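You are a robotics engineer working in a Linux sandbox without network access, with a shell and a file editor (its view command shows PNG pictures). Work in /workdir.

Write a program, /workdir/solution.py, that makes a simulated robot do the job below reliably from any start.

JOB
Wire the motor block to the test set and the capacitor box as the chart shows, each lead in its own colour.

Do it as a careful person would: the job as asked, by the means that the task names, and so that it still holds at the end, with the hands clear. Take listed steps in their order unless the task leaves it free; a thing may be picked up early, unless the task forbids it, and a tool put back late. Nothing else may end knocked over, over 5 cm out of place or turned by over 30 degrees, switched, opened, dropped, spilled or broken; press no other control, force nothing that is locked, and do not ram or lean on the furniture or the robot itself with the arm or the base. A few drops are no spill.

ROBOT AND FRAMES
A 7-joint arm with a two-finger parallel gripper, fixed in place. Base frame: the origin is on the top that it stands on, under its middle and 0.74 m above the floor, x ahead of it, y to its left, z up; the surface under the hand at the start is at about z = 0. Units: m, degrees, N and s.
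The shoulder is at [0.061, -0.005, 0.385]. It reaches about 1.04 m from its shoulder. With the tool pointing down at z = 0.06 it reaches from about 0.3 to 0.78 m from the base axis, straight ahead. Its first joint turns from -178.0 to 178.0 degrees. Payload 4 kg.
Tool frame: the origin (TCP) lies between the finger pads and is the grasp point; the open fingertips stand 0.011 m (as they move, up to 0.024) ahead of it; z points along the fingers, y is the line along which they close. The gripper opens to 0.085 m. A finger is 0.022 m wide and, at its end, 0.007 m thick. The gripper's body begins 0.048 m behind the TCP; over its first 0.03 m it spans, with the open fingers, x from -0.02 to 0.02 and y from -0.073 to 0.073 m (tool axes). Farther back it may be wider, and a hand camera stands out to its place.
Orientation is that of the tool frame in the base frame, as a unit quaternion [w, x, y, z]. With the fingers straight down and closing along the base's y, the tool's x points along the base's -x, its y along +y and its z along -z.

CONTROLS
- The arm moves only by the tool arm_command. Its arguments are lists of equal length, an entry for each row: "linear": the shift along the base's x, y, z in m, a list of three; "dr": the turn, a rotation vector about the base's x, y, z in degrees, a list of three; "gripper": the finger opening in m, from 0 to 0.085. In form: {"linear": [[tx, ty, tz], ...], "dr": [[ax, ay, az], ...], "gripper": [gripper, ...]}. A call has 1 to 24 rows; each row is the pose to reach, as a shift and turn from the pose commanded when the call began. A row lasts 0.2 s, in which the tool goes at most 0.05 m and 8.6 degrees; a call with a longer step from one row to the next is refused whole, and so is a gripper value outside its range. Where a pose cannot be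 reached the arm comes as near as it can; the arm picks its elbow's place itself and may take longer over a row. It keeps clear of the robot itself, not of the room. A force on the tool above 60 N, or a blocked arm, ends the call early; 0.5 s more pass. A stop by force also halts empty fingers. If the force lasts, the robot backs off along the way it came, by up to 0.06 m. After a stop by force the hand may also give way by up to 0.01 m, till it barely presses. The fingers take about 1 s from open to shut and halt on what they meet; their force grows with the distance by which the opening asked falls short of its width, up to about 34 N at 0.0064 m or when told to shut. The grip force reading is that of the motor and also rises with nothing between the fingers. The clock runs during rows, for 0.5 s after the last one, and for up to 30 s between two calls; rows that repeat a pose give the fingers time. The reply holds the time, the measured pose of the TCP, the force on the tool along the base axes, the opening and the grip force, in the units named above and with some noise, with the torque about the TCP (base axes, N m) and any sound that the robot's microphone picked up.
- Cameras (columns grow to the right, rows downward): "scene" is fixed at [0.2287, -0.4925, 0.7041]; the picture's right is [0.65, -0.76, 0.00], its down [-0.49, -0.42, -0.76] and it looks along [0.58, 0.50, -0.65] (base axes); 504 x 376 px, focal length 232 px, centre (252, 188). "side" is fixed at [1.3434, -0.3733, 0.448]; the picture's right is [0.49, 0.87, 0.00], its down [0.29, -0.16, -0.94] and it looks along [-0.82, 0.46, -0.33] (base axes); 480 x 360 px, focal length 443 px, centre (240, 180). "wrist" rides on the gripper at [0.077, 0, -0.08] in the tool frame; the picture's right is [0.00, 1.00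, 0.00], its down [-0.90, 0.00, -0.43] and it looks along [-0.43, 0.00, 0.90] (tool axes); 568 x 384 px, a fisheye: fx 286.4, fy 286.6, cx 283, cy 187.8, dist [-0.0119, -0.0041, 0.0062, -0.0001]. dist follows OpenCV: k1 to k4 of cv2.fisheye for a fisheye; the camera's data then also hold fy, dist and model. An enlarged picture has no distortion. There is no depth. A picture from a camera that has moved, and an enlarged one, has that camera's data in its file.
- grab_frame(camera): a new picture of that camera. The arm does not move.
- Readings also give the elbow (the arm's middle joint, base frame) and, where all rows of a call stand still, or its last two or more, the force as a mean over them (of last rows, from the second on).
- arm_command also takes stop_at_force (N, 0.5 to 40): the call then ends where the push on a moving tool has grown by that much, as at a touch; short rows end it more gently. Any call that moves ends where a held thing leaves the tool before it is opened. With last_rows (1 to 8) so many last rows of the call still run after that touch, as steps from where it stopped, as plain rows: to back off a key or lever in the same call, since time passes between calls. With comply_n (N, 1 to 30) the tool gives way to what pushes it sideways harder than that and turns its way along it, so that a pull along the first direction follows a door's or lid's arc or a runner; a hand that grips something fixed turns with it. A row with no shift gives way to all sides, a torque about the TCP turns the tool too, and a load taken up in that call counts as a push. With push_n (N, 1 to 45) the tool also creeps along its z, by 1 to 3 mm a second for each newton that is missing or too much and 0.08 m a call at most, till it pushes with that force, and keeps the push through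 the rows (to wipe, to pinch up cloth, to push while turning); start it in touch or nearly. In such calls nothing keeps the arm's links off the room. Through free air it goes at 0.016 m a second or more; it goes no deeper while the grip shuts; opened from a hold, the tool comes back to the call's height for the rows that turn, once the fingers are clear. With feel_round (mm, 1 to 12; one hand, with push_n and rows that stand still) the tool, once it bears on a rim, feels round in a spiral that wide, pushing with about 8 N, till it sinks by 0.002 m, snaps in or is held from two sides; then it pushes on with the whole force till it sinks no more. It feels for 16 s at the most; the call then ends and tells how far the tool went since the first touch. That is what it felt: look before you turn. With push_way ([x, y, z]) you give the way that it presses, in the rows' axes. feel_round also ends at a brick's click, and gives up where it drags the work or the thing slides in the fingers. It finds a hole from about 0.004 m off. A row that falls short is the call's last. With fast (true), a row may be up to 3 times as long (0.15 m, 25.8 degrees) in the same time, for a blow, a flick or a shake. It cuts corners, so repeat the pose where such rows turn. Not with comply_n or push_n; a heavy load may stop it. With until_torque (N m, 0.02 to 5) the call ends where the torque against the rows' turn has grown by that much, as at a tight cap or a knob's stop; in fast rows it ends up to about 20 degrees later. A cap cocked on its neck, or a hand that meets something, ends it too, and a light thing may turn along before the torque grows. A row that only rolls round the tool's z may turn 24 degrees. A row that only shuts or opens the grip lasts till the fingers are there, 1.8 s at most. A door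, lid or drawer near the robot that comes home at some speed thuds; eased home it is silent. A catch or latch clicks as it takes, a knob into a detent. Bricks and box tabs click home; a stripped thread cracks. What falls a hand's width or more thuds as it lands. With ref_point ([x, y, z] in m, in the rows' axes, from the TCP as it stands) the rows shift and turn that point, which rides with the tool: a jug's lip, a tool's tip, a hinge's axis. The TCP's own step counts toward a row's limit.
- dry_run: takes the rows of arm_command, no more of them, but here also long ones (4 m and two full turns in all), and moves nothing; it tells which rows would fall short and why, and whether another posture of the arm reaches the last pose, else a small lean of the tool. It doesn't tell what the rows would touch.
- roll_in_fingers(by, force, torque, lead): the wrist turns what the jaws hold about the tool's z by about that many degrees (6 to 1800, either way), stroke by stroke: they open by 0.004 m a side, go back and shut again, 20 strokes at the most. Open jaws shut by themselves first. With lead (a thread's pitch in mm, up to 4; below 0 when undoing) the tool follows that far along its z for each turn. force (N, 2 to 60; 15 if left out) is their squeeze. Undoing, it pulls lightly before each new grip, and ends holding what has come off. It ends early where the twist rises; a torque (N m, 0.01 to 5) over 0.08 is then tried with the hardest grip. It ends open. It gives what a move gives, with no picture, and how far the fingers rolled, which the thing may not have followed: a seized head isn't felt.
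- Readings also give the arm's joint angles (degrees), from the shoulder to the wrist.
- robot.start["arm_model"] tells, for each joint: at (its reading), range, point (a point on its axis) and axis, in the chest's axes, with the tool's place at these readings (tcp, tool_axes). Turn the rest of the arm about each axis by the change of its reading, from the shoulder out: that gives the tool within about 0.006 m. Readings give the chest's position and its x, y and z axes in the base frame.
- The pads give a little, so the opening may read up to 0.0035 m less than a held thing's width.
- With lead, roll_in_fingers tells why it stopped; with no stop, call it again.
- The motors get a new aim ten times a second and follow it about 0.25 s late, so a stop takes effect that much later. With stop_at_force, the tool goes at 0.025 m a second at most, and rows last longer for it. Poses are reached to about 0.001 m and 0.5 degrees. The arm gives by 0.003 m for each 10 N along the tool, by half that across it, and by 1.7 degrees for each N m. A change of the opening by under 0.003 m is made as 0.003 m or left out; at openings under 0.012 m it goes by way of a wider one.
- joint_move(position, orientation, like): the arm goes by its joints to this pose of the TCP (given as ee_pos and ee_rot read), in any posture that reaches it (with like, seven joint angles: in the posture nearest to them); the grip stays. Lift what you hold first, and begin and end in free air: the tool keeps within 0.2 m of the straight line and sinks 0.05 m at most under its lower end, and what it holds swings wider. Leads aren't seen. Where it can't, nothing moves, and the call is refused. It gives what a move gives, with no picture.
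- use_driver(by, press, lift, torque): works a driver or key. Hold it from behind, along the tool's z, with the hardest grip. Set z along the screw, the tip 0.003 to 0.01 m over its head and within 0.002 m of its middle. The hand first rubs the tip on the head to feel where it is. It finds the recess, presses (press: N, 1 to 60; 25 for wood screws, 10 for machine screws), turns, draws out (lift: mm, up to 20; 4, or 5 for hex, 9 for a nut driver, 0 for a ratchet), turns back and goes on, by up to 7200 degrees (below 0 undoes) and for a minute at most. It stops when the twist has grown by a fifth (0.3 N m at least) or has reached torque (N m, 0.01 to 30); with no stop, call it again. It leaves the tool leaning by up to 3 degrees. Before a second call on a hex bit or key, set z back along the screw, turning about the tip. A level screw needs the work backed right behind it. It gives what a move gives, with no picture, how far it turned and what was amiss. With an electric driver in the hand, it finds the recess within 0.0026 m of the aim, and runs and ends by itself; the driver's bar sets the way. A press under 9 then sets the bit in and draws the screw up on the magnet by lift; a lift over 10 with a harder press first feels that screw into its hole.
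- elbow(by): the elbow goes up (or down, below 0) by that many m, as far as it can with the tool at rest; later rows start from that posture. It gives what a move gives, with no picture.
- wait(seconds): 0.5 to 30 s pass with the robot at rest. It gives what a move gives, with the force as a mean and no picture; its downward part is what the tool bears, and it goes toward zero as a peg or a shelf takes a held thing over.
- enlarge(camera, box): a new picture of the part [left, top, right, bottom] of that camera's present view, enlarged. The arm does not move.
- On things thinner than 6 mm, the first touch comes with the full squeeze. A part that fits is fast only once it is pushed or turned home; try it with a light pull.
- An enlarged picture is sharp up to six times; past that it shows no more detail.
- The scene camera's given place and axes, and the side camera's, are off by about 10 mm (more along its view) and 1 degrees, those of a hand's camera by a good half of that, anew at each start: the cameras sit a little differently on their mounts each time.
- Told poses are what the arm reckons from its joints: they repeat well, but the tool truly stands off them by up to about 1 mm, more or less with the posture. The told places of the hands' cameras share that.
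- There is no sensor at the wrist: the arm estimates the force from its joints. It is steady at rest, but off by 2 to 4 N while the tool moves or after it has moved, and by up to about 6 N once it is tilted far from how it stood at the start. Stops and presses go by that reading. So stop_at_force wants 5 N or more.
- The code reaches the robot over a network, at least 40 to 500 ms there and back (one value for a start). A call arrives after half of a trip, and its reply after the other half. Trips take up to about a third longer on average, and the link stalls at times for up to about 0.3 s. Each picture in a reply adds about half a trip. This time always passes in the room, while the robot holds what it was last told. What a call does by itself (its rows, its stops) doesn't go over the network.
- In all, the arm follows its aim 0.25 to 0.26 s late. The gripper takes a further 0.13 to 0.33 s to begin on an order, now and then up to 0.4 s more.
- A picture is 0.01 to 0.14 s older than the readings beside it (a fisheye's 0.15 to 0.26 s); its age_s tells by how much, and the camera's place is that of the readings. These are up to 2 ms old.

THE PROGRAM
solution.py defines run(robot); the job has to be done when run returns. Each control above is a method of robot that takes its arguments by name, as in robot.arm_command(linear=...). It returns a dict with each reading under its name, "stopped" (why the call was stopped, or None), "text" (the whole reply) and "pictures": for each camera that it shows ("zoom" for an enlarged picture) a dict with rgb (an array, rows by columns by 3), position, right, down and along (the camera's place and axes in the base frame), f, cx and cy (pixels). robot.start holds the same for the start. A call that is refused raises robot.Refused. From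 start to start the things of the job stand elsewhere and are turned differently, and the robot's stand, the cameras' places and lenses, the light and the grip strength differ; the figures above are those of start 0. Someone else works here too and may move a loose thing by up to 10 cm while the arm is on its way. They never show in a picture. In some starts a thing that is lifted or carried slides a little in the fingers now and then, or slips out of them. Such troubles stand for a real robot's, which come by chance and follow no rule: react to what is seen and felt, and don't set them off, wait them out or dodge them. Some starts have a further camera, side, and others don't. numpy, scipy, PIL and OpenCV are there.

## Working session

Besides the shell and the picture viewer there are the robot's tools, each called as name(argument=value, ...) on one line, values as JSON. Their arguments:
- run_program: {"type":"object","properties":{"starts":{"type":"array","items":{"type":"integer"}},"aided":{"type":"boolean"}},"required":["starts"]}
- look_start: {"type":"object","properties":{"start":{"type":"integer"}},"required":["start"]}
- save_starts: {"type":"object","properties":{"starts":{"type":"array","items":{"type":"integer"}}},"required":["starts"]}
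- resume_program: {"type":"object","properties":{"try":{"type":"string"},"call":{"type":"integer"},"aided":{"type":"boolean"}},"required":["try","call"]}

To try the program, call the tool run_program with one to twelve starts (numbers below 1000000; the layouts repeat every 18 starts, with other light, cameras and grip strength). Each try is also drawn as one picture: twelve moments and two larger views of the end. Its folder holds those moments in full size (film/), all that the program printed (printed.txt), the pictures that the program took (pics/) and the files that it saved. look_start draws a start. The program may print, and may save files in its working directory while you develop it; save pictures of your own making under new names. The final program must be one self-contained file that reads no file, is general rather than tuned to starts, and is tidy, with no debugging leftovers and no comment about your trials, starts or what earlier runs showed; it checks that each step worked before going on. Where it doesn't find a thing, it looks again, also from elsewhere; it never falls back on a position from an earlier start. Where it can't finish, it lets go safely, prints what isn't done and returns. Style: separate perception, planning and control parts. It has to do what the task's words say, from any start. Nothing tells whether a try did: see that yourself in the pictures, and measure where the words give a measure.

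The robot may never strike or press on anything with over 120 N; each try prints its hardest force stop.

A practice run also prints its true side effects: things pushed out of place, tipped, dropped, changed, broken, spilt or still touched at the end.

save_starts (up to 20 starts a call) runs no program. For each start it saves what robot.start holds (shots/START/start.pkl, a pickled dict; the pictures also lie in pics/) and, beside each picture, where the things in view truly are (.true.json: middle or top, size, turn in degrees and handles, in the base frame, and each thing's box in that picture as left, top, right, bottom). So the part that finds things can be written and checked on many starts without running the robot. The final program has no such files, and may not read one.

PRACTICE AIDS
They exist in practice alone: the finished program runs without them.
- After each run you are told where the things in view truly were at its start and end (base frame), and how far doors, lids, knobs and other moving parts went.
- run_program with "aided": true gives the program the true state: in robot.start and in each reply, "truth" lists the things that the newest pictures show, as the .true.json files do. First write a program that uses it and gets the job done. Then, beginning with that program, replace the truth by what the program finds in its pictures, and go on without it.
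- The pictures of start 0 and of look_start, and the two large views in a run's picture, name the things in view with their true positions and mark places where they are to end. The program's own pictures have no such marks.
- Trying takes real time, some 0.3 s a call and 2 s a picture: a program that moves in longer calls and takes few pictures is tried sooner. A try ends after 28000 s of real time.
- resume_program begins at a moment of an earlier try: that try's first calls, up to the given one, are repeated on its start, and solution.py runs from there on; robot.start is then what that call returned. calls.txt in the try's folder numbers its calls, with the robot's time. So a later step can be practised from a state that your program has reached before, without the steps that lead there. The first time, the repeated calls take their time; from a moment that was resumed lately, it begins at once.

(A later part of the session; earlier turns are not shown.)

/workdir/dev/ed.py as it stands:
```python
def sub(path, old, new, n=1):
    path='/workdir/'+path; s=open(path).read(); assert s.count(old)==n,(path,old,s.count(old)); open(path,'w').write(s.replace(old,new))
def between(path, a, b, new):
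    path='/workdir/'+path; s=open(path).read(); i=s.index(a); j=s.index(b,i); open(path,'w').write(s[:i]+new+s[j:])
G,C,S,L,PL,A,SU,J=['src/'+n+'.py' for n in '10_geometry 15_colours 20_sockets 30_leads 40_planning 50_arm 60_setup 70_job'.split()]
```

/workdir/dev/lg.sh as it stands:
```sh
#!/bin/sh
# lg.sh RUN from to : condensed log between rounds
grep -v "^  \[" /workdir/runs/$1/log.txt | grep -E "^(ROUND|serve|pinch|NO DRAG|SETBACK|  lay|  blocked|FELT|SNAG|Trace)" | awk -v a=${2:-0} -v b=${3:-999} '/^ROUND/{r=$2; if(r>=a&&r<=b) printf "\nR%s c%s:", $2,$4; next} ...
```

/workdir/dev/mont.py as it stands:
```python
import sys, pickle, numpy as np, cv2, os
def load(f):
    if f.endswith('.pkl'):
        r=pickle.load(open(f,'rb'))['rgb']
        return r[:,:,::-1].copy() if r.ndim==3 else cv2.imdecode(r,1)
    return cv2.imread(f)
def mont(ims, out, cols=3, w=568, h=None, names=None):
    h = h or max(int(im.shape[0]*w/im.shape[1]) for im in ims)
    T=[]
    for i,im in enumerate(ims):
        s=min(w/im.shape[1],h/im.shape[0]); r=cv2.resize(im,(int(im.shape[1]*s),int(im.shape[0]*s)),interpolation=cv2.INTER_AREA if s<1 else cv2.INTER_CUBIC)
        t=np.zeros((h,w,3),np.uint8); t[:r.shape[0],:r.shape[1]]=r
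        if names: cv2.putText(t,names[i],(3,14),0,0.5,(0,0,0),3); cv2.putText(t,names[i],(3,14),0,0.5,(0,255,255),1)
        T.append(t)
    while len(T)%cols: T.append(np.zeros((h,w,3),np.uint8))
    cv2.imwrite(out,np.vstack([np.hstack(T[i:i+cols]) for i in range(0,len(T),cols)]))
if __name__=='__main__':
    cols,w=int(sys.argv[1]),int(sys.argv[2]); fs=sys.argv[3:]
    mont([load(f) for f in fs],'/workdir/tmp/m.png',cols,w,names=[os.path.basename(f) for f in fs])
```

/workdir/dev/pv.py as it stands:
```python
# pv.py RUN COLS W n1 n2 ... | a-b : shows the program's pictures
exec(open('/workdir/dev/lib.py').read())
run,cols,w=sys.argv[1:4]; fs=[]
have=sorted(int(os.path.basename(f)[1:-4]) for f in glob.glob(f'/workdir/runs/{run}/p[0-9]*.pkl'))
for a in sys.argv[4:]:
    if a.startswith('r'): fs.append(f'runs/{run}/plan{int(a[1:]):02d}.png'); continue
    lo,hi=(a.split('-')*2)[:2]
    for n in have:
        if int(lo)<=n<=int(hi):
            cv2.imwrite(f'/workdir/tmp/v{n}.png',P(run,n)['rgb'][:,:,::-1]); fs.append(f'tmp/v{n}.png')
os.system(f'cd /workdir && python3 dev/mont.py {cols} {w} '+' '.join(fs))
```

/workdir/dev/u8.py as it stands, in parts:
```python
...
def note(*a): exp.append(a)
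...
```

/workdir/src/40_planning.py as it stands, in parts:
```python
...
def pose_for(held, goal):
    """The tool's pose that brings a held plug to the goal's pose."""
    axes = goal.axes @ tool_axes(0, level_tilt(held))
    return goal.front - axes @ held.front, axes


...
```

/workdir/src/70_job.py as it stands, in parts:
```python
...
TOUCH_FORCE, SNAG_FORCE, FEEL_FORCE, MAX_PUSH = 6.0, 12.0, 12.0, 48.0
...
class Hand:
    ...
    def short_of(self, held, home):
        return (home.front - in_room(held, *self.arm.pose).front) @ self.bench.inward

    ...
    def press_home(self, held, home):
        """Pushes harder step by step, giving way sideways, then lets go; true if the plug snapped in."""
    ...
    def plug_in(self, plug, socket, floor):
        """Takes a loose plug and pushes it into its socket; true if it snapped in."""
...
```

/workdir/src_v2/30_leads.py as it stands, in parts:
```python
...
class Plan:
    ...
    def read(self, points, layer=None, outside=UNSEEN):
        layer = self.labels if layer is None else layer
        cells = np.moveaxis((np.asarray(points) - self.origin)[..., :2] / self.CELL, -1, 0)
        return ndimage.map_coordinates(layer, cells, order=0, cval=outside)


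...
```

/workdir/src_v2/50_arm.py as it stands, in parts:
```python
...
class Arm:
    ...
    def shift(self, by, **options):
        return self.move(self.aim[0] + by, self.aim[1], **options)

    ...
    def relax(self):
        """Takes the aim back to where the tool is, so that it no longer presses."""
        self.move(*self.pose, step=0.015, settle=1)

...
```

run_program(starts=[18,20,21,23,24,26,27,29,31,32,33,34])

```text
start 18: the program ran to its end; ended at 681 s after 334 calls; force stops 0; side effects: none; picture: runs/013_start18/film.png
truly, at the start (base frame, m): red test lead middle [0.538, -0.076, 0.003]; red test plug middle [0.282, -0.081, 0.007], turned -172.0 degrees; red test plug middle [0.794, -0.07, 0.007], turned 167.0 degrees; blue test lead middle [0.395, 0.101, 0.005]; blue test plug middle [0.147, 0.083, 0.007], turned -71.0 degrees; blue test plug middle [0.632, 0.121, 0.008], turned 96.0 degrees; yellow test lead middle [0.458, -0.029, 0.003]; yellow test plug middle [0.205, -0.071, 0.007], turned -113.0 degrees; yellow test plug middle [0.71, 0.013, 0.007], turned 9.0 degrees; brown test lead middle [0.556, 0.013, 0.003]; brown test plug middle [0.301, 0.029, 0.007], turned -164.0 degrees; brown test plug middle [0.812, -0.001, 0.007], turned 126.0 degrees; green test lead middle [0.546, 0.092, 0.003]; green test plug middle [0.302, 0.087, 0.007], turned 96.0 degrees; green test plug middle [0.796, 0.134, 0.007], turned 166.0 degrees
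truly, at the end (base frame, m): red test lead middle [0.491, 0.038, 0.023]; red test plug middle [0.317, 0.138, 0.045], turned 156.0 degrees; red test plug middle [0.664, 0.138, 0.045], turned 65.0 degrees; blue test lead middle [0.393, 0.037, 0.018]; blue test plug middle [0.221, 0.136, 0.045], turned 179.0 degrees; blue test plug middle [0.559, 0.136, 0.045], turned -97.0 degrees; yellow test lead middle [0.556, 0.028, 0.018]; yellow test plug middle [0.421, 0.138, 0.045], turned -141.0 degrees; yellow test plug middle [0.716, 0.138, 0.045], turned -113.0 degrees; brown test lead middle [0.35, 0.041, 0.022]; brown test plug middle [0.173, 0.138, 0.045], turned 180.0 degrees; brown test plug middle [0.513, 0.138, 0.045], turned -131.0 degrees; green test lead middle [0.4, 0.039, 0.025]; green test plug middle [0.269, 0.137, 0.045], turned 175.0 degrees; green test plug middle [0.467, 0.138, 0.045], turned -112.0 degrees
All ten plugs are home.
t 680.6 calls 334 {'pinch': 3}

start 20: the program ran to its end; ended at 1077 s after 423 calls; force stops 0; side effects: none; picture: runs/013_start20/film.png
truly, at the start (base frame, m): red test lead middle [0.437, 0.2, 0.003]; red test plug middle [0.693, 0.195, 0.007], turned 7.0 degrees; red test plug middle [0.181, 0.205, 0.007], turned -16.0 degrees; blue test lead middle [0.646, 0.067, 0.003]; blue test plug middle [0.901, 0.042, 0.007], turned -30.0 degrees; blue test plug middle [0.391, 0.092, 0.007], turned -11.0 degrees; yellow test lead middle [0.444, 0.133, 0.003]; yellow test plug middle [0.699, 0.147, 0.007], turned 9.0 degrees; yellow test plug middle [0.188, 0.119, 0.007], turned -13.0 degrees; brown test lead middle [0.557, 0.042, 0.003]; brown test plug middle [0.805, 0.098, 0.007], turned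 -153.0 degrees; brown test plug middle [0.302, 0.022, 0.007], turned -11.0 degrees; green test lead middle [0.426, 0.016, 0.003]; green test plug middle [0.682, 0.026, 0.007], turned 23.0 degrees; green test plug middle [0.176, 0.047, 0.007], turned -56.0 degrees; wiring chart middle [0.151, -0.26, 0.133], turned 177.0 degrees
truly, at the end (base frame, m): red test lead middle [0.459, 0.114, 0.028]; red test plug middle [0.633, 0.012, 0.045], turned -121.0 degrees; red test plug middle [0.286, 0.012, 0.045], turned -82.0 degrees; blue test lead middle [0.552, 0.069, 0.024]; blue test plug middle [0.729, 0.012, 0.045], turned 0.0 degrees; blue test plug middle [0.391, 0.013, 0.045], turned 16.0 degrees; yellow test lead middle [0.382, 0.125, 0.019]; yellow test plug middle [0.529, 0.012, 0.045], turned 10.0 degrees; yellow test plug middle [0.234, 0.012, 0.045], turned 148.0 degrees; brown test lead middle [0.603, 0.11, 0.018]; brown test plug middle [0.777, 0.012, 0.045], turned -1.0 degrees; brown test plug middle [0.437, 0.012, 0.045], turned 36.0 degrees; green test lead middle [0.583, 0.136, 0.018]; green test plug middle [0.681, 0.012, 0.045], turned -24.0 degrees; green test plug middle [0.483, 0.012, 0.045], turned 70.0 degrees
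All ten plugs are home.
t 1076.5 calls 423 {'pinch': 8, 'the lead did not come along': 1}

start 21: the program ran to its end; ended at 682 s after 323 calls; force stops 0; side effects: none; picture: runs/013_start21/film.png
truly, at the start (base frame, m): red test lead middle [0.313, 0.213, 0.003]; red test plug middle [0.569, 0.203, 0.007], turned 6.0 degrees; red test plug middle [0.057, 0.224, 0.007], turned -17.0 degrees; blue test lead middle [0.535, 0.162, 0.003]; blue test plug middle [0.791, 0.153, 0.007], turned 2.0 degrees; blue test plug middle [0.279, 0.171, 0.007], turned -9.0 degrees; yellow test lead middle [0.429, 0.074, 0.005]; yellow test plug middle [0.678, 0.027, 0.007], turned 91.0 degrees; yellow test plug middle [0.188, 0.149, 0.007], turned -75.0 degrees; brown test lead middle [0.61, 0.057, 0.003]; brown test plug middle [0.864, 0.079, 0.007], turned 16.0 degrees; brown test plug middle [0.355, 0.043, 0.007], turned -26.0 degrees; green test lead middle [0.455, 0.102, 0.003]; green test plug middle [0.711, 0.123, 0.007], turned 17.0 degrees; green test plug middle [0.2, 0.079, 0.007], turned -23.0 degrees
truly, at the end (base frame, m): red test lead middle [0.459, 0.114, 0.027]; red test plug middle [0.633, 0.012, 0.045], turned -70.0 degrees; red test plug middle [0.286, 0.012, 0.045], turned -84.0 degrees; blue test lead middle [0.559, 0.116, 0.024]; blue test plug middle [0.729, 0.012, 0.045], turned -1.0 degrees; blue test plug middle [0.391, 0.012, 0.045], turned 18.0 degrees; yellow test lead middle [0.382, 0.124, 0.018]; yellow test plug middle [0.529, 0.012, 0.045], turned -93.0 degrees; yellow test plug middle [0.234, 0.012, 0.045], turned 50.0 degrees; brown test lead middle [0.608, 0.113, 0.02]; brown test plug middle [0.777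, 0.012, 0.045], turned 0.0 degrees; brown test plug middle [0.437, 0.012, 0.045], turned 94.0 degrees; green test lead middle [0.543, 0.118, 0.019]; green test plug middle [0.681, 0.012, 0.045], turned -61.0 degrees; green test plug middle [0.483, 0.012, 0.045], turned -179.0 degrees
All ten plugs are home.
t 682.4 calls 323 {'pinch': 2}

start 23: the program ran to its end; ended at 661 s after 320 calls; force stops 0; side effects: none; picture: runs/013_start23/film.png
truly, at the start (base frame, m): red test lead middle [0.621, -0.035, 0.003]; red test plug middle [0.366, -0.062, 0.007], turned -166.0 degrees; red test plug middle [0.875, -0.009, 0.007], turned -179.0 degrees; blue test lead middle [0.475, -0.019, 0.003]; blue test plug middle [0.219, -0.029, 0.007], turned -174.0 degrees; blue test plug middle [0.73, 0.005, 0.007], turned -175.0 degrees; yellow test lead middle [0.598, 0.095, 0.004]; yellow test plug middle [0.346, 0.12, 0.007], turned 92.0 degrees; yellow test plug middle [0.853, 0.079, 0.007], turned 94.0 degrees; brown test lead middle [0.49, 0.081, 0.004]; brown test plug middle [0.238, 0.047, 0.007], turned 115.0 degrees; brown test plug middle [0.739, 0.125, 0.007], turned 19.0 degrees; green test lead middle [0.52, 0.078, 0.003]; green test plug middle [0.269, 0.089, 0.007], turned -108.0 degrees; green test plug middle [0.771, 0.073, 0.007], turned -127.0 degrees
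truly, at the end (base frame, m): red test lead middle [0.492, 0.036, 0.026]; red test plug middle [0.317, 0.138, 0.045], turned 93.0 degrees; red test plug middle [0.664, 0.137, 0.045], turned 59.0 degrees; blue test lead middle [0.392, 0.035, 0.023]; blue test plug middle [0.221, 0.138, 0.045], turned 179.0 degrees; blue test plug middle [0.559, 0.138, 0.045], turned 90.0 degrees; yellow test lead middle [0.547, 0.058, 0.025]; yellow test plug middle [0.421, 0.138, 0.045], turned 57.0 degrees; yellow test plug middle [0.716, 0.138, 0.045], turned -91.0 degrees; brown test lead middle [0.351, 0.04, 0.018]; brown test plug middle [0.173, 0.138, 0.045], turned 179.0 degrees; brown test plug middle [0.513, 0.138, 0.045], turned -110.0 degrees; green test lead middle [0.42, 0.037, 0.023]; green test plug middle [0.269, 0.136, 0.045], turned -3.0 degrees; green test plug middle [0.467, 0.138, 0.045], turned -177.0 degrees
All ten plugs are home.
t 661.1 calls 320 {'pinch': 2}

start 24: the program ran to its end; ended at 1112 s after 523 calls; force stops 0; side effects: none; picture: runs/013_start24/film.png
truly, at the start (base frame, m): red test lead middle [0.611, -0.041, 0.004]; red test plug middle [0.361, -0.01, 0.007], turned -90.0 degrees; red test plug middle [0.863, -0.065, 0.007], turned 80.0 degrees; blue test lead middle [0.478, -0.048, 0.004]; blue test plug middle [0.225, -0.049, 0.007], turned 96.0 degrees; blue test plug middle [0.728, -0.036, 0.007], turned -81.0 degrees; yellow test lead middle [0.626, 0.129, 0.003]; yellow test plug middle [0.371, 0.145, 0.007], turned -177.0 degrees; yellow test plug middle [0.882, 0.113, 0.007], turned 160.0 degrees; brown test lead middle [0.49, 0.058, 0.004]; brown test plug middle [0.252, 0.133, 0.007],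 turned -32.0 degrees; brown test plug middle [0.742, 0.036, 0.007], turned 115.0 degrees; green test lead middle [0.412, 0.103, 0.003]; green test plug middle [0.164, 0.092, 0.007], turned 118.0 degrees; green test plug middle [0.664, 0.115, 0.007], turned 116.0 degrees
truly, at the end (base frame, m): red test lead middle [0.482, 0.056, 0.032]; red test plug middle [0.317, 0.137, 0.045], turned 155.0 degrees; red test plug middle [0.664, 0.137, 0.045], turned -162.0 degrees; blue test lead middle [0.382, 0.034, 0.027]; blue test plug middle [0.221, 0.138, 0.045], turned -178.0 degrees; blue test plug middle [0.559, 0.138, 0.045], turned -163.0 degrees; yellow test lead middle [0.561, 0.025, 0.019]; yellow test plug middle [0.421, 0.138, 0.045], turned 38.0 degrees; yellow test plug middle [0.716, 0.138, 0.045], turned -162.0 degrees; brown test lead middle [0.342, 0.036, 0.023]; brown test plug middle [0.173, 0.138, 0.045], turned -180.0 degrees; brown test plug middle [0.513, 0.138, 0.045], turned -149.0 degrees; green test lead middle [0.393, 0.021, 0.017]; green test plug middle [0.269, 0.136, 0.045], turned 175.0 degrees; green test plug middle [0.467, 0.138, 0.045], turned -155.0 degrees
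All ten plugs are home.
t 1112.1 calls 523 {'pinch': 8, 'FELT short': 1, 'the plug is not where it was seen': 4, 'SNAG': 3, 'something holds the hand back': 3, 'the lead did not come along': 1}

start 26: the program ran to its end; ended at 1026 s after 412 calls; force stops 0; side effects: none; picture: runs/013_start26/film.png
truly, at the start (base frame, m): red test lead middle [0.554, -0.042, 0.003]; red test plug middle [0.299, -0.053, 0.007], turned -169.0 degrees; red test plug middle [0.81, -0.031, 0.007], turned 168.0 degrees; blue test lead middle [0.414, -0.002, 0.003]; blue test plug middle [0.158, 0.004, 0.007], turned -175.0 degrees; blue test plug middle [0.67, -0.008, 0.007], turned 177.0 degrees; yellow test lead middle [0.62, 0.109, 0.003]; yellow test plug middle [0.367, 0.141, 0.007], turned -12.0 degrees; yellow test plug middle [0.876, 0.096, 0.007], turned -169.0 degrees; brown test lead middle [0.504, 0.029, 0.003]; brown test plug middle [0.249, 0.025, 0.007], turned -178.0 degrees; brown test plug middle [0.759, 0.05, 0.007], turned 170.0 degrees; green test lead middle [0.507, 0.129, 0.003]; green test plug middle [0.251, 0.126, 0.007], turned 149.0 degrees; green test plug middle [0.763, 0.126, 0.007], turned -145.0 degrees
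truly, at the end (base frame, m): red test lead middle [0.491, 0.036, 0.027]; red test plug middle [0.317, 0.138, 0.045], turned 64.0 degrees; red test plug middle [0.664, 0.138, 0.045], turned 109.0 degrees; blue test lead middle [0.384, 0.043, 0.024]; blue test plug middle [0.221, 0.138, 0.045], turned 179.0 degrees; blue test plug middle [0.559, 0.138, 0.045], turned -57.0 degrees; yellow test lead middle [0.566, 0.026, 0.019]; yellow test plug middle [0.421, 0.138, 0.045], turned 107.0 degrees; yellow test plug middle [0.716, 0.138, 0.045], turned -93.0 degrees; brown test lead middle [0.345, 0.038, 0.019]; brown test plug middle [0.173, 0.138, 0.045], turned 179.0 degrees; brown test plug middle [0.513, 0.137, 0.045], turned -92.0 degrees; green test lead middle [0.35, 0.022, 0.017]; green test plug middle [0.269, 0.138, 0.045], turned 176.0 degrees; green test plug middle [0.467, 0.138, 0.045], turned -50.0 degrees
All ten plugs are home.
t 1024.7 calls 412 {'pinch': 7}

start 27: the program ran to its end; ended at 1142 s after 549 calls; force stops 0; side effects: none; picture: runs/013_start27/film.png
truly, at the start (base frame, m): red test lead middle [0.393, 0.115, 0.003]; red test plug middle [0.649, 0.108, 0.007], turned 7.0 degrees; red test plug middle [0.137, 0.122, 0.007], turned -16.0 degrees; blue test lead middle [0.534, -0.05, 0.004]; blue test plug middle [0.789, -0.037, 0.007], turned 27.0 degrees; blue test plug middle [0.28, -0.067, 0.007], turned 73.0 degrees; yellow test lead middle [0.4, 0.065, 0.003]; yellow test plug middle [0.655, 0.045, 0.007], turned 1.0 degrees; yellow test plug middle [0.144, 0.084, 0.007], turned -21.0 degrees; brown test lead middle [0.549, 0.0, 0.003]; brown test plug middle [0.805, -0.001, 0.007], turned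 20.0 degrees; brown test plug middle [0.293, -0.001, 0.007], turned -25.0 degrees; green test lead middle [0.389, -0.073, 0.004]; green test plug middle [0.643, -0.06, 0.007], turned 144.0 degrees; green test plug middle [0.135, -0.09, 0.007], turned -81.0 degrees
truly, at the end (base frame, m): red test lead middle [0.457, 0.011, 0.022]; red test plug middle [0.633, -0.088, 0.045], turned -154.0 degrees; red test plug middle [0.286, -0.088, 0.045], turned 52.0 degrees; blue test lead middle [0.561, 0.015, 0.021]; blue test plug middle [0.729, -0.087, 0.045], turned -5.0 degrees; blue test plug middle [0.391, -0.088, 0.045], turned 80.0 degrees; yellow test lead middle [0.388, 0.022, 0.019]; yellow test plug middle [0.529, -0.088, 0.045], turned 78.0 degrees; yellow test plug middle [0.234, -0.088, 0.045], turned 2.0 degrees; brown test lead middle [0.6, 0.011, 0.019]; brown test plug middle [0.777, -0.088, 0.045], turned -1.0 degrees; brown test plug middle [0.437, -0.088, 0.045], turned 79.0 degrees; green test lead middle [0.607, 0.033, 0.019]; green test plug middle [0.681, -0.087, 0.045], turned -164.0 degrees; green test plug middle [0.483, -0.088, 0.045], turned 180.0 degrees
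All ten plugs are home.
t 1142.1 calls 549 {'pinch': 13, 'the fingers did not shut on the plug alone': 2}

start 29: the program ran to its end; ended at 792 s after 372 calls; force stops 0; side effects: none; picture: runs/013_start29/film.png
truly, at the start (base frame, m): red test lead middle [0.466, 0.124, 0.003]; red test plug middle [0.722, 0.121, 0.007], turned 8.0 degrees; red test plug middle [0.21, 0.127, 0.007], turned -15.0 degrees; blue test lead middle [0.616, 0.074, 0.003]; blue test plug middle [0.872, 0.072, 0.007], turned 4.0 degrees; blue test plug middle [0.36, 0.075, 0.007], turned -8.0 degrees; yellow test lead middle [0.459, 0.056, 0.003]; yellow test plug middle [0.714, 0.037, 0.007], turned 1.0 degrees; yellow test plug middle [0.203, 0.075, 0.007], turned -21.0 degrees; brown test lead middle [0.568, -0.063, 0.003]; brown test plug middle [0.824, -0.065, 0.007], turned 36.0 degrees; brown test plug middle [0.312, -0.062, 0.007], turned -43.0 degrees; green test lead middle [0.408, -0.018, 0.003]; green test plug middle [0.657, -0.077, 0.007], turned 167.0 degrees; green test plug middle [0.157, 0.035, 0.007], turned -25.0 degrees
truly, at the end (base frame, m): red test lead middle [0.458, 0.014, 0.026]; red test plug middle [0.633, -0.087, 0.045], turned 47.0 degrees; red test plug middle [0.286, -0.087, 0.045], turned 97.0 degrees; blue test lead middle [0.557, 0.016, 0.024]; blue test plug middle [0.729, -0.088, 0.045], turned 6.0 degrees; blue test plug middle [0.391, -0.088, 0.045], turned 131.0 degrees; yellow test lead middle [0.381, 0.025, 0.019]; yellow test plug middle [0.529, -0.088, 0.045], turned -57.0 degrees; yellow test plug middle [0.234, -0.088, 0.045], turned 1.0 degrees; brown test lead middle [0.605, 0.009, 0.016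]; brown test plug middle [0.777, -0.088, 0.045], turned -1.0 degrees; brown test plug middle [0.437, -0.088, 0.045], turned 81.0 degrees; green test lead middle [0.551, 0.02, 0.018]; green test plug middle [0.681, -0.088, 0.045], turned -123.0 degrees; green test plug middle [0.483, -0.088, 0.045], turned -177.0 degrees; wiring chart middle [0.121, -0.3, 0.133], turned -175.0 degrees
All ten plugs are home.
t 792.1 calls 372 {'pinch': 5, 'the lead did not come along': 1}

start 31: the program ran to its end; ended at 745 s after 337 calls; force stops 0; side effects: none; picture: runs/013_start31/film.png
truly, at the start (base frame, m): red test lead middle [0.382, 0.23, 0.003]; red test plug middle [0.638, 0.233, 0.007], turned 9.0 degrees; red test plug middle [0.126, 0.227, 0.007], turned -14.0 degrees; blue test lead middle [0.581, 0.179, 0.003]; blue test plug middle [0.836, 0.168, 0.007], turned 2.0 degrees; blue test plug middle [0.329, 0.202, 0.007], turned 26.0 degrees; yellow test lead middle [0.397, 0.141, 0.003]; yellow test plug middle [0.651, 0.14, 0.007], turned 20.0 degrees; yellow test plug middle [0.144, 0.169, 0.007], turned -2.0 degrees; brown test lead middle [0.513, 0.016, 0.004]; brown test plug middle [0.768, 0.01, 0.007], turned 72.0 degrees; brown test plug middle [0.26, 0.01, 0.007], turned -138.0 degrees; green test lead middle [0.415, 0.033, 0.004]; green test plug middle [0.67, 0.032, 0.007], turned -33.0 degrees; green test plug middle [0.162, 0.015, 0.007], turned -39.0 degrees
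truly, at the end (base frame, m): red test lead middle [0.459, 0.112, 0.025]; red test plug middle [0.633, 0.012, 0.045], turned -31.0 degrees; red test plug middle [0.286, 0.012, 0.045], turned -96.0 degrees; blue test lead middle [0.557, 0.115, 0.022]; blue test plug middle [0.729, 0.012, 0.045], turned 3.0 degrees; blue test plug middle [0.391, 0.013, 0.045], turned 67.0 degrees; yellow test lead middle [0.381, 0.125, 0.018]; yellow test plug middle [0.529, 0.012, 0.045], turned -28.0 degrees; yellow test plug middle [0.234, 0.012, 0.045], turned 127.0 degrees; brown test lead middle [0.595, 0.105, 0.019]; brown test plug middle [0.777, 0.012, 0.045], turned -179.0 degrees; brown test plug middle [0.437, 0.012, 0.045], turned 159.0 degrees; green test lead middle [0.537, 0.107, 0.02]; green test plug middle [0.681, 0.012, 0.045], turned -48.0 degrees; green test plug middle [0.483, 0.012, 0.045], turned -140.0 degrees
All ten plugs are home.
t 744.8 calls 337 {'pinch': 3}

start 32: the program ran to its end; ended at 731 s after 331 calls; force stops 0; side effects: none; picture: runs/013_start32/film.png
truly, at the start (base frame, m): red test lead middle [0.625, -0.036, 0.003]; red test plug middle [0.37, -0.01, 0.007], turned -177.0 degrees; red test plug middle [0.879, -0.062, 0.007], turned 160.0 degrees; blue test lead middle [0.431, 0.048, 0.005]; blue test plug middle [0.18, 0.009, 0.007], turned 62.0 degrees; blue test plug middle [0.68, 0.101, 0.007], turned -111.0 degrees; yellow test lead middle [0.568, 0.127, 0.003]; yellow test plug middle [0.312, 0.122, 0.007], turned -172.0 degrees; yellow test plug middle [0.824, 0.133, 0.007], turned 165.0 degrees; brown test lead middle [0.54, 0.026, 0.003]; brown test plug middle [0.288, 0.053, 0.007],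 turned -93.0 degrees; brown test plug middle [0.795, 0.018, 0.007], turned 66.0 degrees; green test lead middle [0.458, 0.067, 0.003]; green test plug middle [0.205, 0.07, 0.007], turned -51.0 degrees; green test plug middle [0.709, 0.049, 0.007], turned -178.0 degrees
truly, at the end (base frame, m): red test lead middle [0.491, 0.036, 0.026]; red test plug middle [0.317, 0.138, 0.045], turned 173.0 degrees; red test plug middle [0.664, 0.137, 0.045], turned 85.0 degrees; blue test lead middle [0.389, 0.037, 0.02]; blue test plug middle [0.221, 0.137, 0.045], turned 179.0 degrees; blue test plug middle [0.559, 0.138, 0.045], turned -119.0 degrees; yellow test lead middle [0.569, 0.028, 0.018]; yellow test plug middle [0.421, 0.138, 0.045], turned 49.0 degrees; yellow test plug middle [0.716, 0.138, 0.045], turned -33.0 degrees; brown test lead middle [0.344, 0.036, 0.022]; brown test plug middle [0.173, 0.138, 0.045], turned -180.0 degrees; brown test plug middle [0.513, 0.138, 0.045], turned 179.0 degrees; green test lead middle [0.397, 0.03, 0.019]; green test plug middle [0.269, 0.137, 0.045], turned 175.0 degrees; green test plug middle [0.467, 0.138, 0.045], turned -147.0 degrees
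All ten plugs are home.
t 730.8 calls 331 {'pinch': 3}

start 33: the program ran to its end; ended at 829 s after 400 calls; force stops 0; side effects: none; picture: runs/013_start33/film.png
truly, at the start (base frame, m): red test lead middle [0.652, -0.043, 0.003]; red test plug middle [0.397, -0.075, 0.007], turned -164.0 degrees; red test plug middle [0.905, -0.012, 0.007], turned 173.0 degrees; blue test lead middle [0.529, 0.079, 0.004]; blue test plug middle [0.278, 0.122, 0.007], turned -6.0 degrees; blue test plug middle [0.782, 0.054, 0.007], turned 173.0 degrees; yellow test lead middle [0.647, 0.032, 0.003]; yellow test plug middle [0.392, 0.02, 0.007], turned -171.0 degrees; yellow test plug middle [0.902, 0.052, 0.007], turned 173.0 degrees; brown test lead middle [0.456, 0.039, 0.003]; brown test plug middle [0.2, 0.031, 0.007], turned -160.0 degrees; brown test plug middle [0.712, 0.049, 0.007], turned 171.0 degrees; green test lead middle [0.433, 0.094, 0.003]; green test plug middle [0.182, 0.081, 0.007], turned 143.0 degrees; green test plug middle [0.686, 0.101, 0.007], turned 100.0 degrees
truly, at the end (base frame, m): red test lead middle [0.491, 0.036, 0.026]; red test plug middle [0.317, 0.138, 0.045], turned 153.0 degrees; red test plug middle [0.664, 0.138, 0.045], turned 78.0 degrees; blue test lead middle [0.389, 0.049, 0.022]; blue test plug middle [0.221, 0.136, 0.045], turned 0.0 degrees; blue test plug middle [0.559, 0.136, 0.045], turned -32.0 degrees; yellow test lead middle [0.567, 0.025, 0.019]; yellow test plug middle [0.421, 0.138, 0.045], turned 121.0 degrees; yellow test plug middle [0.716, 0.138, 0.045], turned -102.0 degrees; brown test lead middle [0.347, 0.037, 0.018]; brown test plug middle [0.173, 0.138, 0.045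], turned 180.0 degrees; brown test plug middle [0.513, 0.138, 0.045], turned 86.0 degrees; green test lead middle [0.402, 0.038, 0.021]; green test plug middle [0.269, 0.138, 0.045], turned -180.0 degrees; green test plug middle [0.467, 0.138, 0.045], turned -167.0 degrees
All ten plugs are home.
t 828.9 calls 400 {'pinch': 5, 'the plug has slipped in the fingers': 1}

start 34: the program ran to its end; ended at 795 s after 317 calls; force stops 0; side effects: none; picture: runs/013_start34/film.png
truly, at the start (base frame, m): red test lead middle [0.41, 0.1, 0.005]; red test plug middle [0.659, 0.047, 0.02], turned -23.0 degrees; red test plug middle [0.156, 0.124, 0.007], turned 4.0 degrees; blue test lead middle [0.597, 0.09, 0.003]; blue test plug middle [0.85, 0.119, 0.007], turned 18.0 degrees; blue test plug middle [0.343, 0.061, 0.007], turned -3.0 degrees; yellow test lead middle [0.392, 0.051, 0.003]; yellow test plug middle [0.648, 0.052, 0.007], turned -18.0 degrees; yellow test plug middle [0.136, 0.053, 0.007], turned -12.0 degrees; brown test lead middle [0.584, -0.018, 0.003]; brown test plug middle [0.838, -0.05, 0.007], turned 24.0 degrees; brown test plug middle [0.332, 0.019, 0.007], turned -41.0 degrees; green test lead middle [0.522, -0.007, 0.004]; green test plug middle [0.775, 0.032, 0.007], turned -90.0 degrees; green test plug middle [0.271, -0.053, 0.007], turned 104.0 degrees
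truly, at the end (base frame, m): red test lead middle [0.458, 0.012, 0.025]; red test plug middle [0.633, -0.088, 0.045], turned -66.0 degrees; red test plug middle [0.286, -0.088, 0.045], turned -68.0 degrees; blue test lead middle [0.557, 0.017, 0.027]; blue test plug middle [0.729, -0.088, 0.045], turned 14.0 degrees; blue test plug middle [0.391, -0.088, 0.045], turned 67.0 degrees; yellow test lead middle [0.382, 0.025, 0.02]; yellow test plug middle [0.529, -0.087, 0.045], turned -17.0 degrees; yellow test plug middle [0.234, -0.088, 0.045], turned 2.0 degrees; brown test lead middle [0.606, 0.011, 0.018]; brown test plug middle [0.777, -0.088, 0.045], turned 1.0 degrees; brown test plug middle [0.437, -0.088, 0.045], turned 155.0 degrees; green test lead middle [0.575, 0.035, 0.017]; green test plug middle [0.681, -0.088, 0.045], turned -47.0 degrees; green test plug middle [0.483, -0.088, 0.045], turned 121.0 degrees; wiring chart middle [0.159, -0.295, 0.133], turned -178.0 degrees
All ten plugs are home.
t 794.1 calls 317 {'pinch': 2}
```

```bash
cd /workdir; cp -r src src_v3; grep -E "^(serve|pressed|  relaxed|enter)" runs/013_start18/log.txt | cut -c1-120 | grep -A3 -E "blue|green 2"; grep stock runs/013_start18/log.txt | tail -1;  grep stock runs/013_start33/log.txt | tail -1; grep stock runs/013_start23/log.txt | tail -1; grep -h -o -i "sound[^;]*" runs/013_start*/log.txt | sed -E 's/[0-9.]+/N/g' | cut -c1-80| sort | uniq -c
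```

```text
serve green 2 True [-0.142  0.058  0.006] 69
enter off [-0.118 10.093  0.076] [  3.32 -10.01   5.28]
pressed off [ 0.185 -0.207  0.476] push 24.699 [ -3.75 -24.7    2.  ] True
  relaxed off [ 0.186 -0.307  0.376] [ 2.6 -4.1  3.7]
--
serve blue 7 True [0.228 0.023 0.006] -74
serve blue 7 True [0.212 0.039 0.006] -44
enter off [-0.144 10.34   0.37 ] [ 4.32 -6.69  4.23]
pressed off [-0.241  1.24   0.97 ] push 16.89 [ -0.65 -16.89   3.29] True
  relaxed off [-0.441  1.14   1.17 ] [ 5.2 -3.1  0.3]
serve blue 1 True [-0.3    0.06   0.006] 90
serve blue 1 True [-0.299  0.099  0.006] 84
enter off [-0.153  8.375  0.22 ] [ 1.37 -6.96  4.14]
pressed off [-0.151  0.975  0.52 ] push 12.949 [ -1.65 -12.95   1.09] True
  relaxed off [-0.151  0.975  0.52 ] [ 1.6 -3.2  2.1]
stock {0: (0.2, 0.82), 1: (1.5, 0.96), 2: (0.6, 1.0), 3: (0.1, 0.98), 4: (-0.0, 1.0), 5: (0.2, 0.97), 6: (0.1, 0.94), 7: (1.5, 1.0), 8: (-0.3, 0.99), 9: (0.0, 0.98)}
stock {0: (1.2, 0.93), 1: (2.7, 0.83), 2: (1.1, 1.0), 3: (1.2, 0.98), 4: (0.8, 1.0), 5: (0.8, 1.0), 6: (0.7, 0.95), 7: (2.3, 1.0), 8: (0.6, 0.99), 9: (0.8, 0.98)}
stock {0: (0.5, 0.91), 1: (0.6, 0.94), 2: (2.0, 0.96), 3: (0.5, 0.98), 4: (0.3, 1.0), 5: (0.3, 0.99), 6: (0.2, 0.97), 7: (0.2, 0.98), 8: (1.2, 0.98), 9: (0.5, 0.97)}
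```

View /workdir/runs/013_start18/film.png

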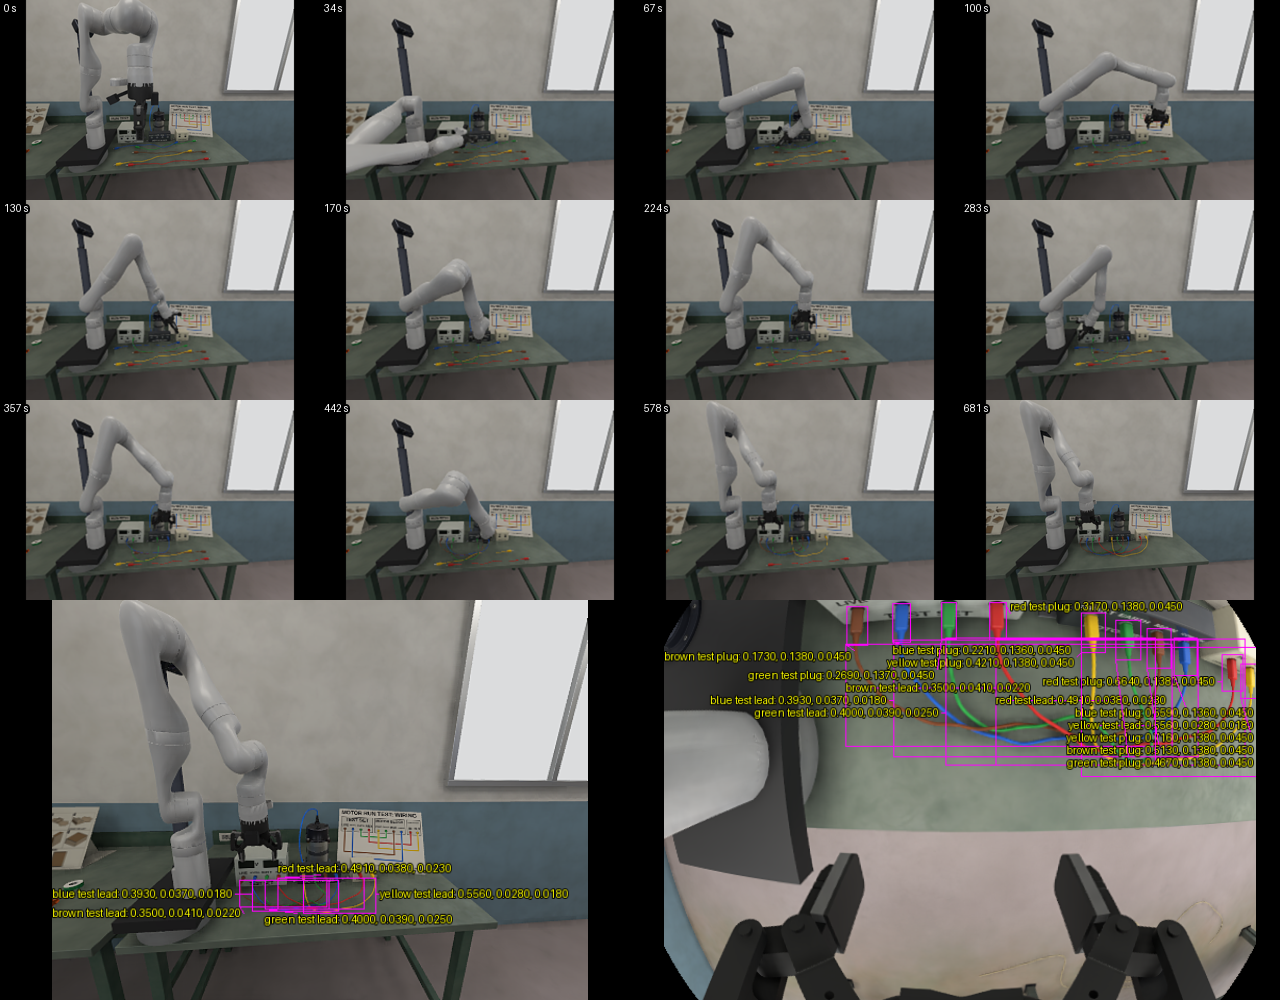

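```bash
cd /workdir && python3 - <<'EOF'
exec(open('dev/ed.py').read())
between(J,'    def press_home(','    def plug_in(','''    def press_home(self, held, home):
        """Pushes harder step by step, giving way sideways, then eases off; true if the plug snapped in.

        The snap comes just short of the stop, so one more step follows it.
        """
        arm, inward, snapped = self.arm, self.bench.inward, "snap" in self.arm.reading["text"]
        for _ in range(14):
            push, last = -arm.force @ inward, snapped
            if push > MAX_PUSH or self.short_of(held, home) < -0.004:
                break
            aside = arm.force + push * inward
            aside -= np.clip(aside, -2, 2)
            went = arm.shift(0.005 * inward + np.clip(0.0005 * aside, -0.003, 0.003), step=0.004, settle=2)
            snapped |= "snap" in arm.reading["text"]
            if last or not went:
                break
        note("pressed off", (arm.position - pose_for(held, home)[0]) @ self.bench.frame * 1000, "push", push, arm.force, snapped)
        arm.relax()
        note("  relaxed off", (arm.position - pose_for(held, home)[0]) @ self.bench.frame * 1000, arm.force)
        return snapped

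''')
EOF
sh dev/lg.sh 013_start24 | cut -c1-260; grep -B3 -A6 SNAG runs/013_start24/log.txt | sed -E 's/the force on the tool changed.*//; s/arm_c //' | cut -c1-210 | head -24; python3 dev/pv.py 013_start24 1 640 27-28
```

```text
 | exp [-0.236 0.101] 84 | exp [0.463 0.073] -79
R0 c35: | brown 6 T [0.322 0.116] -100 | bh F F | exp [-0.286 0.093] 78 | exp [0.463 0.073] -79
R1 c60: | brown 0 T [-0.241 0.007] 64 | exp [-0.286 0.093] 78 | pinch [-0.177] run 0.071 yaw 61 way 61 52 to [-0.205 0.109] 80 | exp [0.463 0.073] -79
R2 c76: | brown 0 T [-0.287 0.09] 76 | bh F F | FELT short [1.27 9.736 5.095] [ -0.55 -10 -1.13]
R3 c105: | SETBACK the plug is not where it was seen | SNAG [0.177 0.047 0.279] [-1.4 -2.7 -1.4] | SETBACK something holds the hand back
R5 c127: | SETBACK the plug is not where it was seen
R6 c140: | SETBACK the plug is not where it was seen | SNAG [0.178 0.046 0.264] [ 0.2 -4.4 -1.3] | SETBACK something holds the hand back
R8 c162: | SETBACK the plug is not where it was seen | SNAG [0.179 0.046 0.276] [-0.9 -2.9 -1.5] | SETBACK something holds the hand back | exp [0.463 0.073] -79 | exp [-0.306 0.136] 83
R10 c184: | yellow 9 T [0.464] -92 | exp [0.463 0.073] -79 | pinch [0.404] run 0.06 yaw -48 way -93 42 to [0.397 0.087] -60 | exp [-0.289 0.149] 84
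R11 c200: | yellow 9 T [0.457 0.057] -67 | bh F F | exp [-0.305 0.135] 83 | exp [0.239 0.059] -66
R12 c225: | yellow 4 T [-0.082 0.004] 90 | pinch [0.098 0.085] run 0.213 yaw 43 way 43 30 to [0.175 0.167] 43 | exp [-0.065 0.094] 74 | exp [-0.306 0.135] 82 | exp [0.241 0.06] -66
R13 c241: | yellow 4 T [0.032] 32 | exp [-0.065 0.094] 74 | pinch [0.083 0.107] run 0.091 yaw 32 way 32 30 to [0.025 0.119] 80 | exp [-0.307 0.135] 82 | exp [0.225 0.084] -79
R14 c257: | yellow 4 T [-0.067 0.095] 68 | bh F F | exp [-0.306 0.135] 82 | exp [0.241 0.058] -65
R15 c281: | green 5 T [0.246] -91 | exp [0.241 0.058] -65 | pinch [0.185] run 0.062 yaw -45 way -90 30 to [0.183 0.085] -40 | exp [-0.307 0.141] 88
R16 c297: | green 5 T [0.234 0.041] -49 | bh F F | exp [-0.298 0.15] 85
R17 c324: | green 2 T [-0.276 0.048] 74 | exp [-0.298 0.15] 85 | pinch [-0.219 0.064] run 0.06 yaw 74 way 74 30 to [-0.237 0.155] 80 | exp [-0.291 0.054] 59
R18 c340: | green 2 T [-0.301 0.144] 86 | bh F F | exp [-0.287 0.066] 62
R19 c364: | brown 0 T [-0.326 0.054] 61 | exp [-0.287 0.066] 62 | pinch [-0.272 0.084] run 0.063 yaw 62 way 62 42 to [-0.225 0.099] 60
R20 c380: | brown 0 T [-0.281 0.049] 35 | pinch [-0.176 0.178] run 0.168 yaw 68 way 68 30 to [-0.063 0.18] 78 | SETBACK the lead did not come along
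R21 c399: | brown 0 T [-0.218 0.106] 63 | bh F F
R22 c423: | red 3 T [-0.088 0.177] 86 | bh F T
R23 c447: | red 8 T [0.332 0.207] -97 | bh F F
R24 c472: | blue 7 T [0.214 0.176] -114 | bh F T
R25 c498: | blue 1 T [-0.317 0.204] 97 | bh F F
R26 c523:
  [111] t=210.2 p=[0.1675, 0.0807, 0.1256] F=[0.06, -2.43, -1.07] g=0.0396 q=[-64, 70, -22, 137, -9, 32, 133] 
  [112] t=213.1 p=[0.177, 0.0469, 0.1597] F=[0.2, -3.2, -0.2] g=0.0396 q=[-66, 61, -22, 133, -9, 44, 133] 
  [113] t=214.6 p=[0.177, 0.0466, 0.2785] F=[-1.4, -2.7, -1.4] g=0.0852 q=[-71, 38, -31, 135, -15, 64, 128] stops so far: 1 stopped in row 5: the arm was blocked (arm near the robot's body); the commanded pose 
SNAG [0.177 0.047 0.279] [-1.4 -2.7 -1.4]
  [114] t=216.5 p=[0.1772, 0.0464, 0.2784] F=[-1.45, -2.68, -1.44] g=0.0256 q=[-71, 38, -31, 135, -15, 64, 128] stops so far: 1 
  [115] t=229.3 p=[0.2822, 0.0297, 0.0842] F=[0.3, -1.0, 0.5] g=0.0256 q=[-64, 86, -79, 145, 92, 61, 10] stops so far: 1 
  [116] t=237.1 p=[0.2817, -0.0319, 0.2548] F=[0.9, 0.2, -0.8] g=0.0256 q=[-83, 69, -110, 132, 49, 74, 38] stops so far: 1 
SETBACK something holds the hand back
  [117] t=238.0 p=[0.2817, -0.0316, 0.2545] F=[0.8, 0.2, -0.8] g=0.0256 q=[-83, 69, -110, 132, 49, 74, 38] stops so far: 1 
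  [118] t=239.2 p=[0.2817, -0.0317, 0.2545] F=[0.84, 0.18, -0.75] g=0.0256 q=[-83, 69, -110, 132, 49, 74, 38] stops so far: 1 
--
  [146] t=287.3 p=[0.1677, 0.0806, 0.1261] F=[-0.1, -3.14, -2.45] g=0.0396 q=[-61, 69, -20, 136, -13, 33, 137] stops so far: 1 
  [147] t=290.2 p=[0.178, 0.046, 0.1604] F=[-0.7, -3.9, -0.6] g=0.0396 q=[-64, 60, -20, 133, -11, 45, 135] stops so far: 1 
  [148] t=291.6 p=[0.1778, 0.0459, 0.2641] F=[0.2, -4.4, -1.3] g=0.0852 q=[-67, 40, -26, 135, -15, 62, 132] stops so far: 2 stopped in row 5: the arm was blocked (arm near the robot's body); the commanded pose 
SNAG [0.178 0.046 0.264] [ 0.2 -4.4 -1.3]
  [149] t=293.6 p=[0.178, 0.0457, 0.264] F=[0.27, -4.39, -1.36] g=0.0264 q=[-67, 40, -26, 135, -15, 62, 132] stops so far: 2 
  [150] t=306.1 p=[0.2818, 0.0297, 0.0844] F=[-0.2, -0.9, -1.6] g=0.0264 q=[-65, 91, -84, 145, 92, 67, 10] stops so far: 2 
  [151] t=313.8 p=[0.2811, -0.0318, 0.2546] F=[-0.4, -1.9, -0.1] g=0.0264 q=[-81, 72, -113, 132, 50, 78, 34] stops so far: 2 
SETBACK something holds the hand back
  [152] t=314.8 p=[0.2811, -0.0315, 0.2543] F=[-0.3, -1.9, -0.1] g=0.0264 q=[-81, 72, -113, 132, 50, 78, 34] stops so far: 2 
  [153] t=315.9 p=[0.2812, -0.0316, 0.2543] F=[-0.35, -1.9, -0.15] g=0.0264 q=[-81, 72, -113, 132, 50, 78, 34] stops so far: 2 
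--
  [168] t=343.0 p=[0.169, 0.08, 0.1261] F=[-0.51, -4.47, -0.79] g=0.04 q=[-58, 67, -16, 136, -19, 35, 144] stops so far: 2 
  [169] t=345.8 p=[0.1788, 0.0453, 0.1595] F=[-0.5, -3.8, -0.5] g=0.04 q=[-59, 59, -15, 133, -16, 47, 142] stops so far: 2 
```

View /workdir/tmp/m.png

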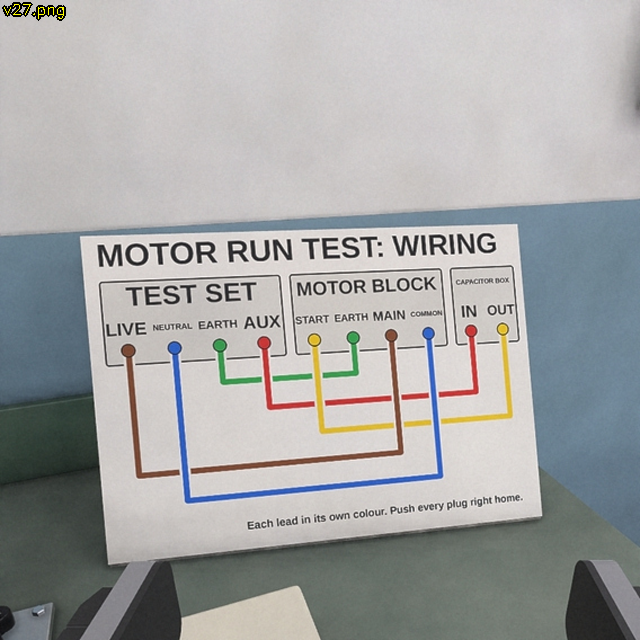

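```bash
cd /workdir; awk '/ROUND 2 /,/SETBACK/' runs/013_start24/log.txt | sed -E 's/the force on the tool changed.*//; s/arm_c //; s/q=\[[^]]*\]//' | grep -v "pic$" | cut -c1-200 | sed -n 6,42p; python3 dev/pv.py 013_start24 3 480 81-90 105-110
```

```text
inspect [-286.265   90.278    5.274] yaw 77.105 pitch 0.248 roll 0.64 1.0
  blocked, hemmed False False
  [82] t=154.2 p=[0.203, 0.046, 0.0963] F=[1.19, -3.87, -0.71] g=0.0224  
  [83] t=155.9 p=[0.1745, 0.0522, 0.0418] F=[0.8, -3.4, -0.8] g=0.0224  
  [84] t=157.5 p=[0.1741, 0.0526, 0.0264] F=[0.2, -1.9, -1.1] g=0.0224  
  down [-0.528 -0.527  0.043] [ 0.2 -1.9 -1.1]
  [85] t=159.2 p=[0.174, 0.0526, 0.0264] F=[0.22, -1.91, -1.08] g=0.0128  
  [86] t=168.1 p=[0.1814, 0.0981, 0.065] F=[0.05, -2.21, -0.42] g=0.0132  
  fit [-0.203 -0.398  0.184] pitch 0.097 1.0
  fit [ 0.009 -0.4    0.131] pitch 6.716 1.0
  collar [-0.358 -0.    -0.622]
  [88] t=171.2 p=[0.182, 0.1083, 0.0659] F=[-3.55, -26.59, 2.39] g=0.0132  
enter off [ 0.285 15.138  0.595] [ -3.55 -26.59   2.39]
  [89] t=172.1 p=[0.1818, 0.1083, 0.0659] F=[-0.4, -4.0, 0.0] g=0.0132  
  [90] t=177.0 p=[0.183, 0.1137, 0.0704] F=[-0.55, -10.08, -1.13] g=0.0128  the tool went since the first touch: [0.0003, 0.0054, 0.0046] stopped in row 11: it sank and bears again, or is held from tw
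FELT short [1.27  9.736 5.095] [ -0.55 -10.08  -1.13]
  [91] t=178.3 p=[0.1831, 0.114, 0.0708] F=[-3.56, -19.41, -0.2] g=0.0128  
  [92] t=179.7 p=[0.183, 0.1142, 0.0709] F=[-4.84, -33.19, 0.98] g=0.0132  
  [93] t=181.0 p=[0.1832, 0.1209, 0.0706] F=[0.74, -27.82, 0.79] g=0.0132  
  [94] t=182.3 p=[0.1832, 0.1262, 0.0705] F=[-0.21, -25.46, 1.84] g=0.0128  
  [95] t=183.7 p=[0.1831, 0.1273, 0.0707] F=[-1.57, -37.57, 2.3] g=0.0128  
  [96] t=185.0 p=[0.1832, 0.1274, 0.0707] F=[-5.58, -54.47, 1.48] g=0.0128  
pressed off [ 1.433 -3.965  5.395] push 54.485 [ -5.58 -54.47   1.48] False
  [97] t=186.3 p=[0.1833, 0.1274, 0.0707] F=[0.4, -3.8, 0.6] g=0.0128  
  relaxed off [ 1.533 -3.965  5.395] [ 0.4 -3.8  0.6]
  [98] t=188.0 p=[0.1833, 0.1274, 0.0707] F=[0.41, -3.41, 0.23] g=0.026  
  [99] t=192.4 p=[0.1959, 0.106, 0.16] F=[-0.2, -1.3, -0.9] g=0.026  
  [100] t=196.3 p=[0.4751, -0.046, 0.2366] F=[-0.57, -0.61, -1.66] g=0.0852  
  [102] t=199.0 p=[0.6847, -0.0463, 0.2372] F=[-0.42, 0.44, -0.79] g=0.0852  
  [104] t=202.6 p=[0.2649, -0.0455, 0.237] F=[-0.88, -0.75, -0.78] g=0.0852  
stock {0: (13.1, 0.9), 6: (0.4, 0.94)}
ROUND 3 call 105 t=202.6 filled=[0, 6] []
  [106] t=206.1 p=[0.2135, 0.0824, 0.1052] F=[-0.83, -2.84, -1.7] g=0.0852  
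  [108] t=207.9 p=[0.1675, 0.0807, 0.1257] F=[-0.35, -2.61, -0.94] g=0.0396  
SETBACK the plug is not where it was seen
```

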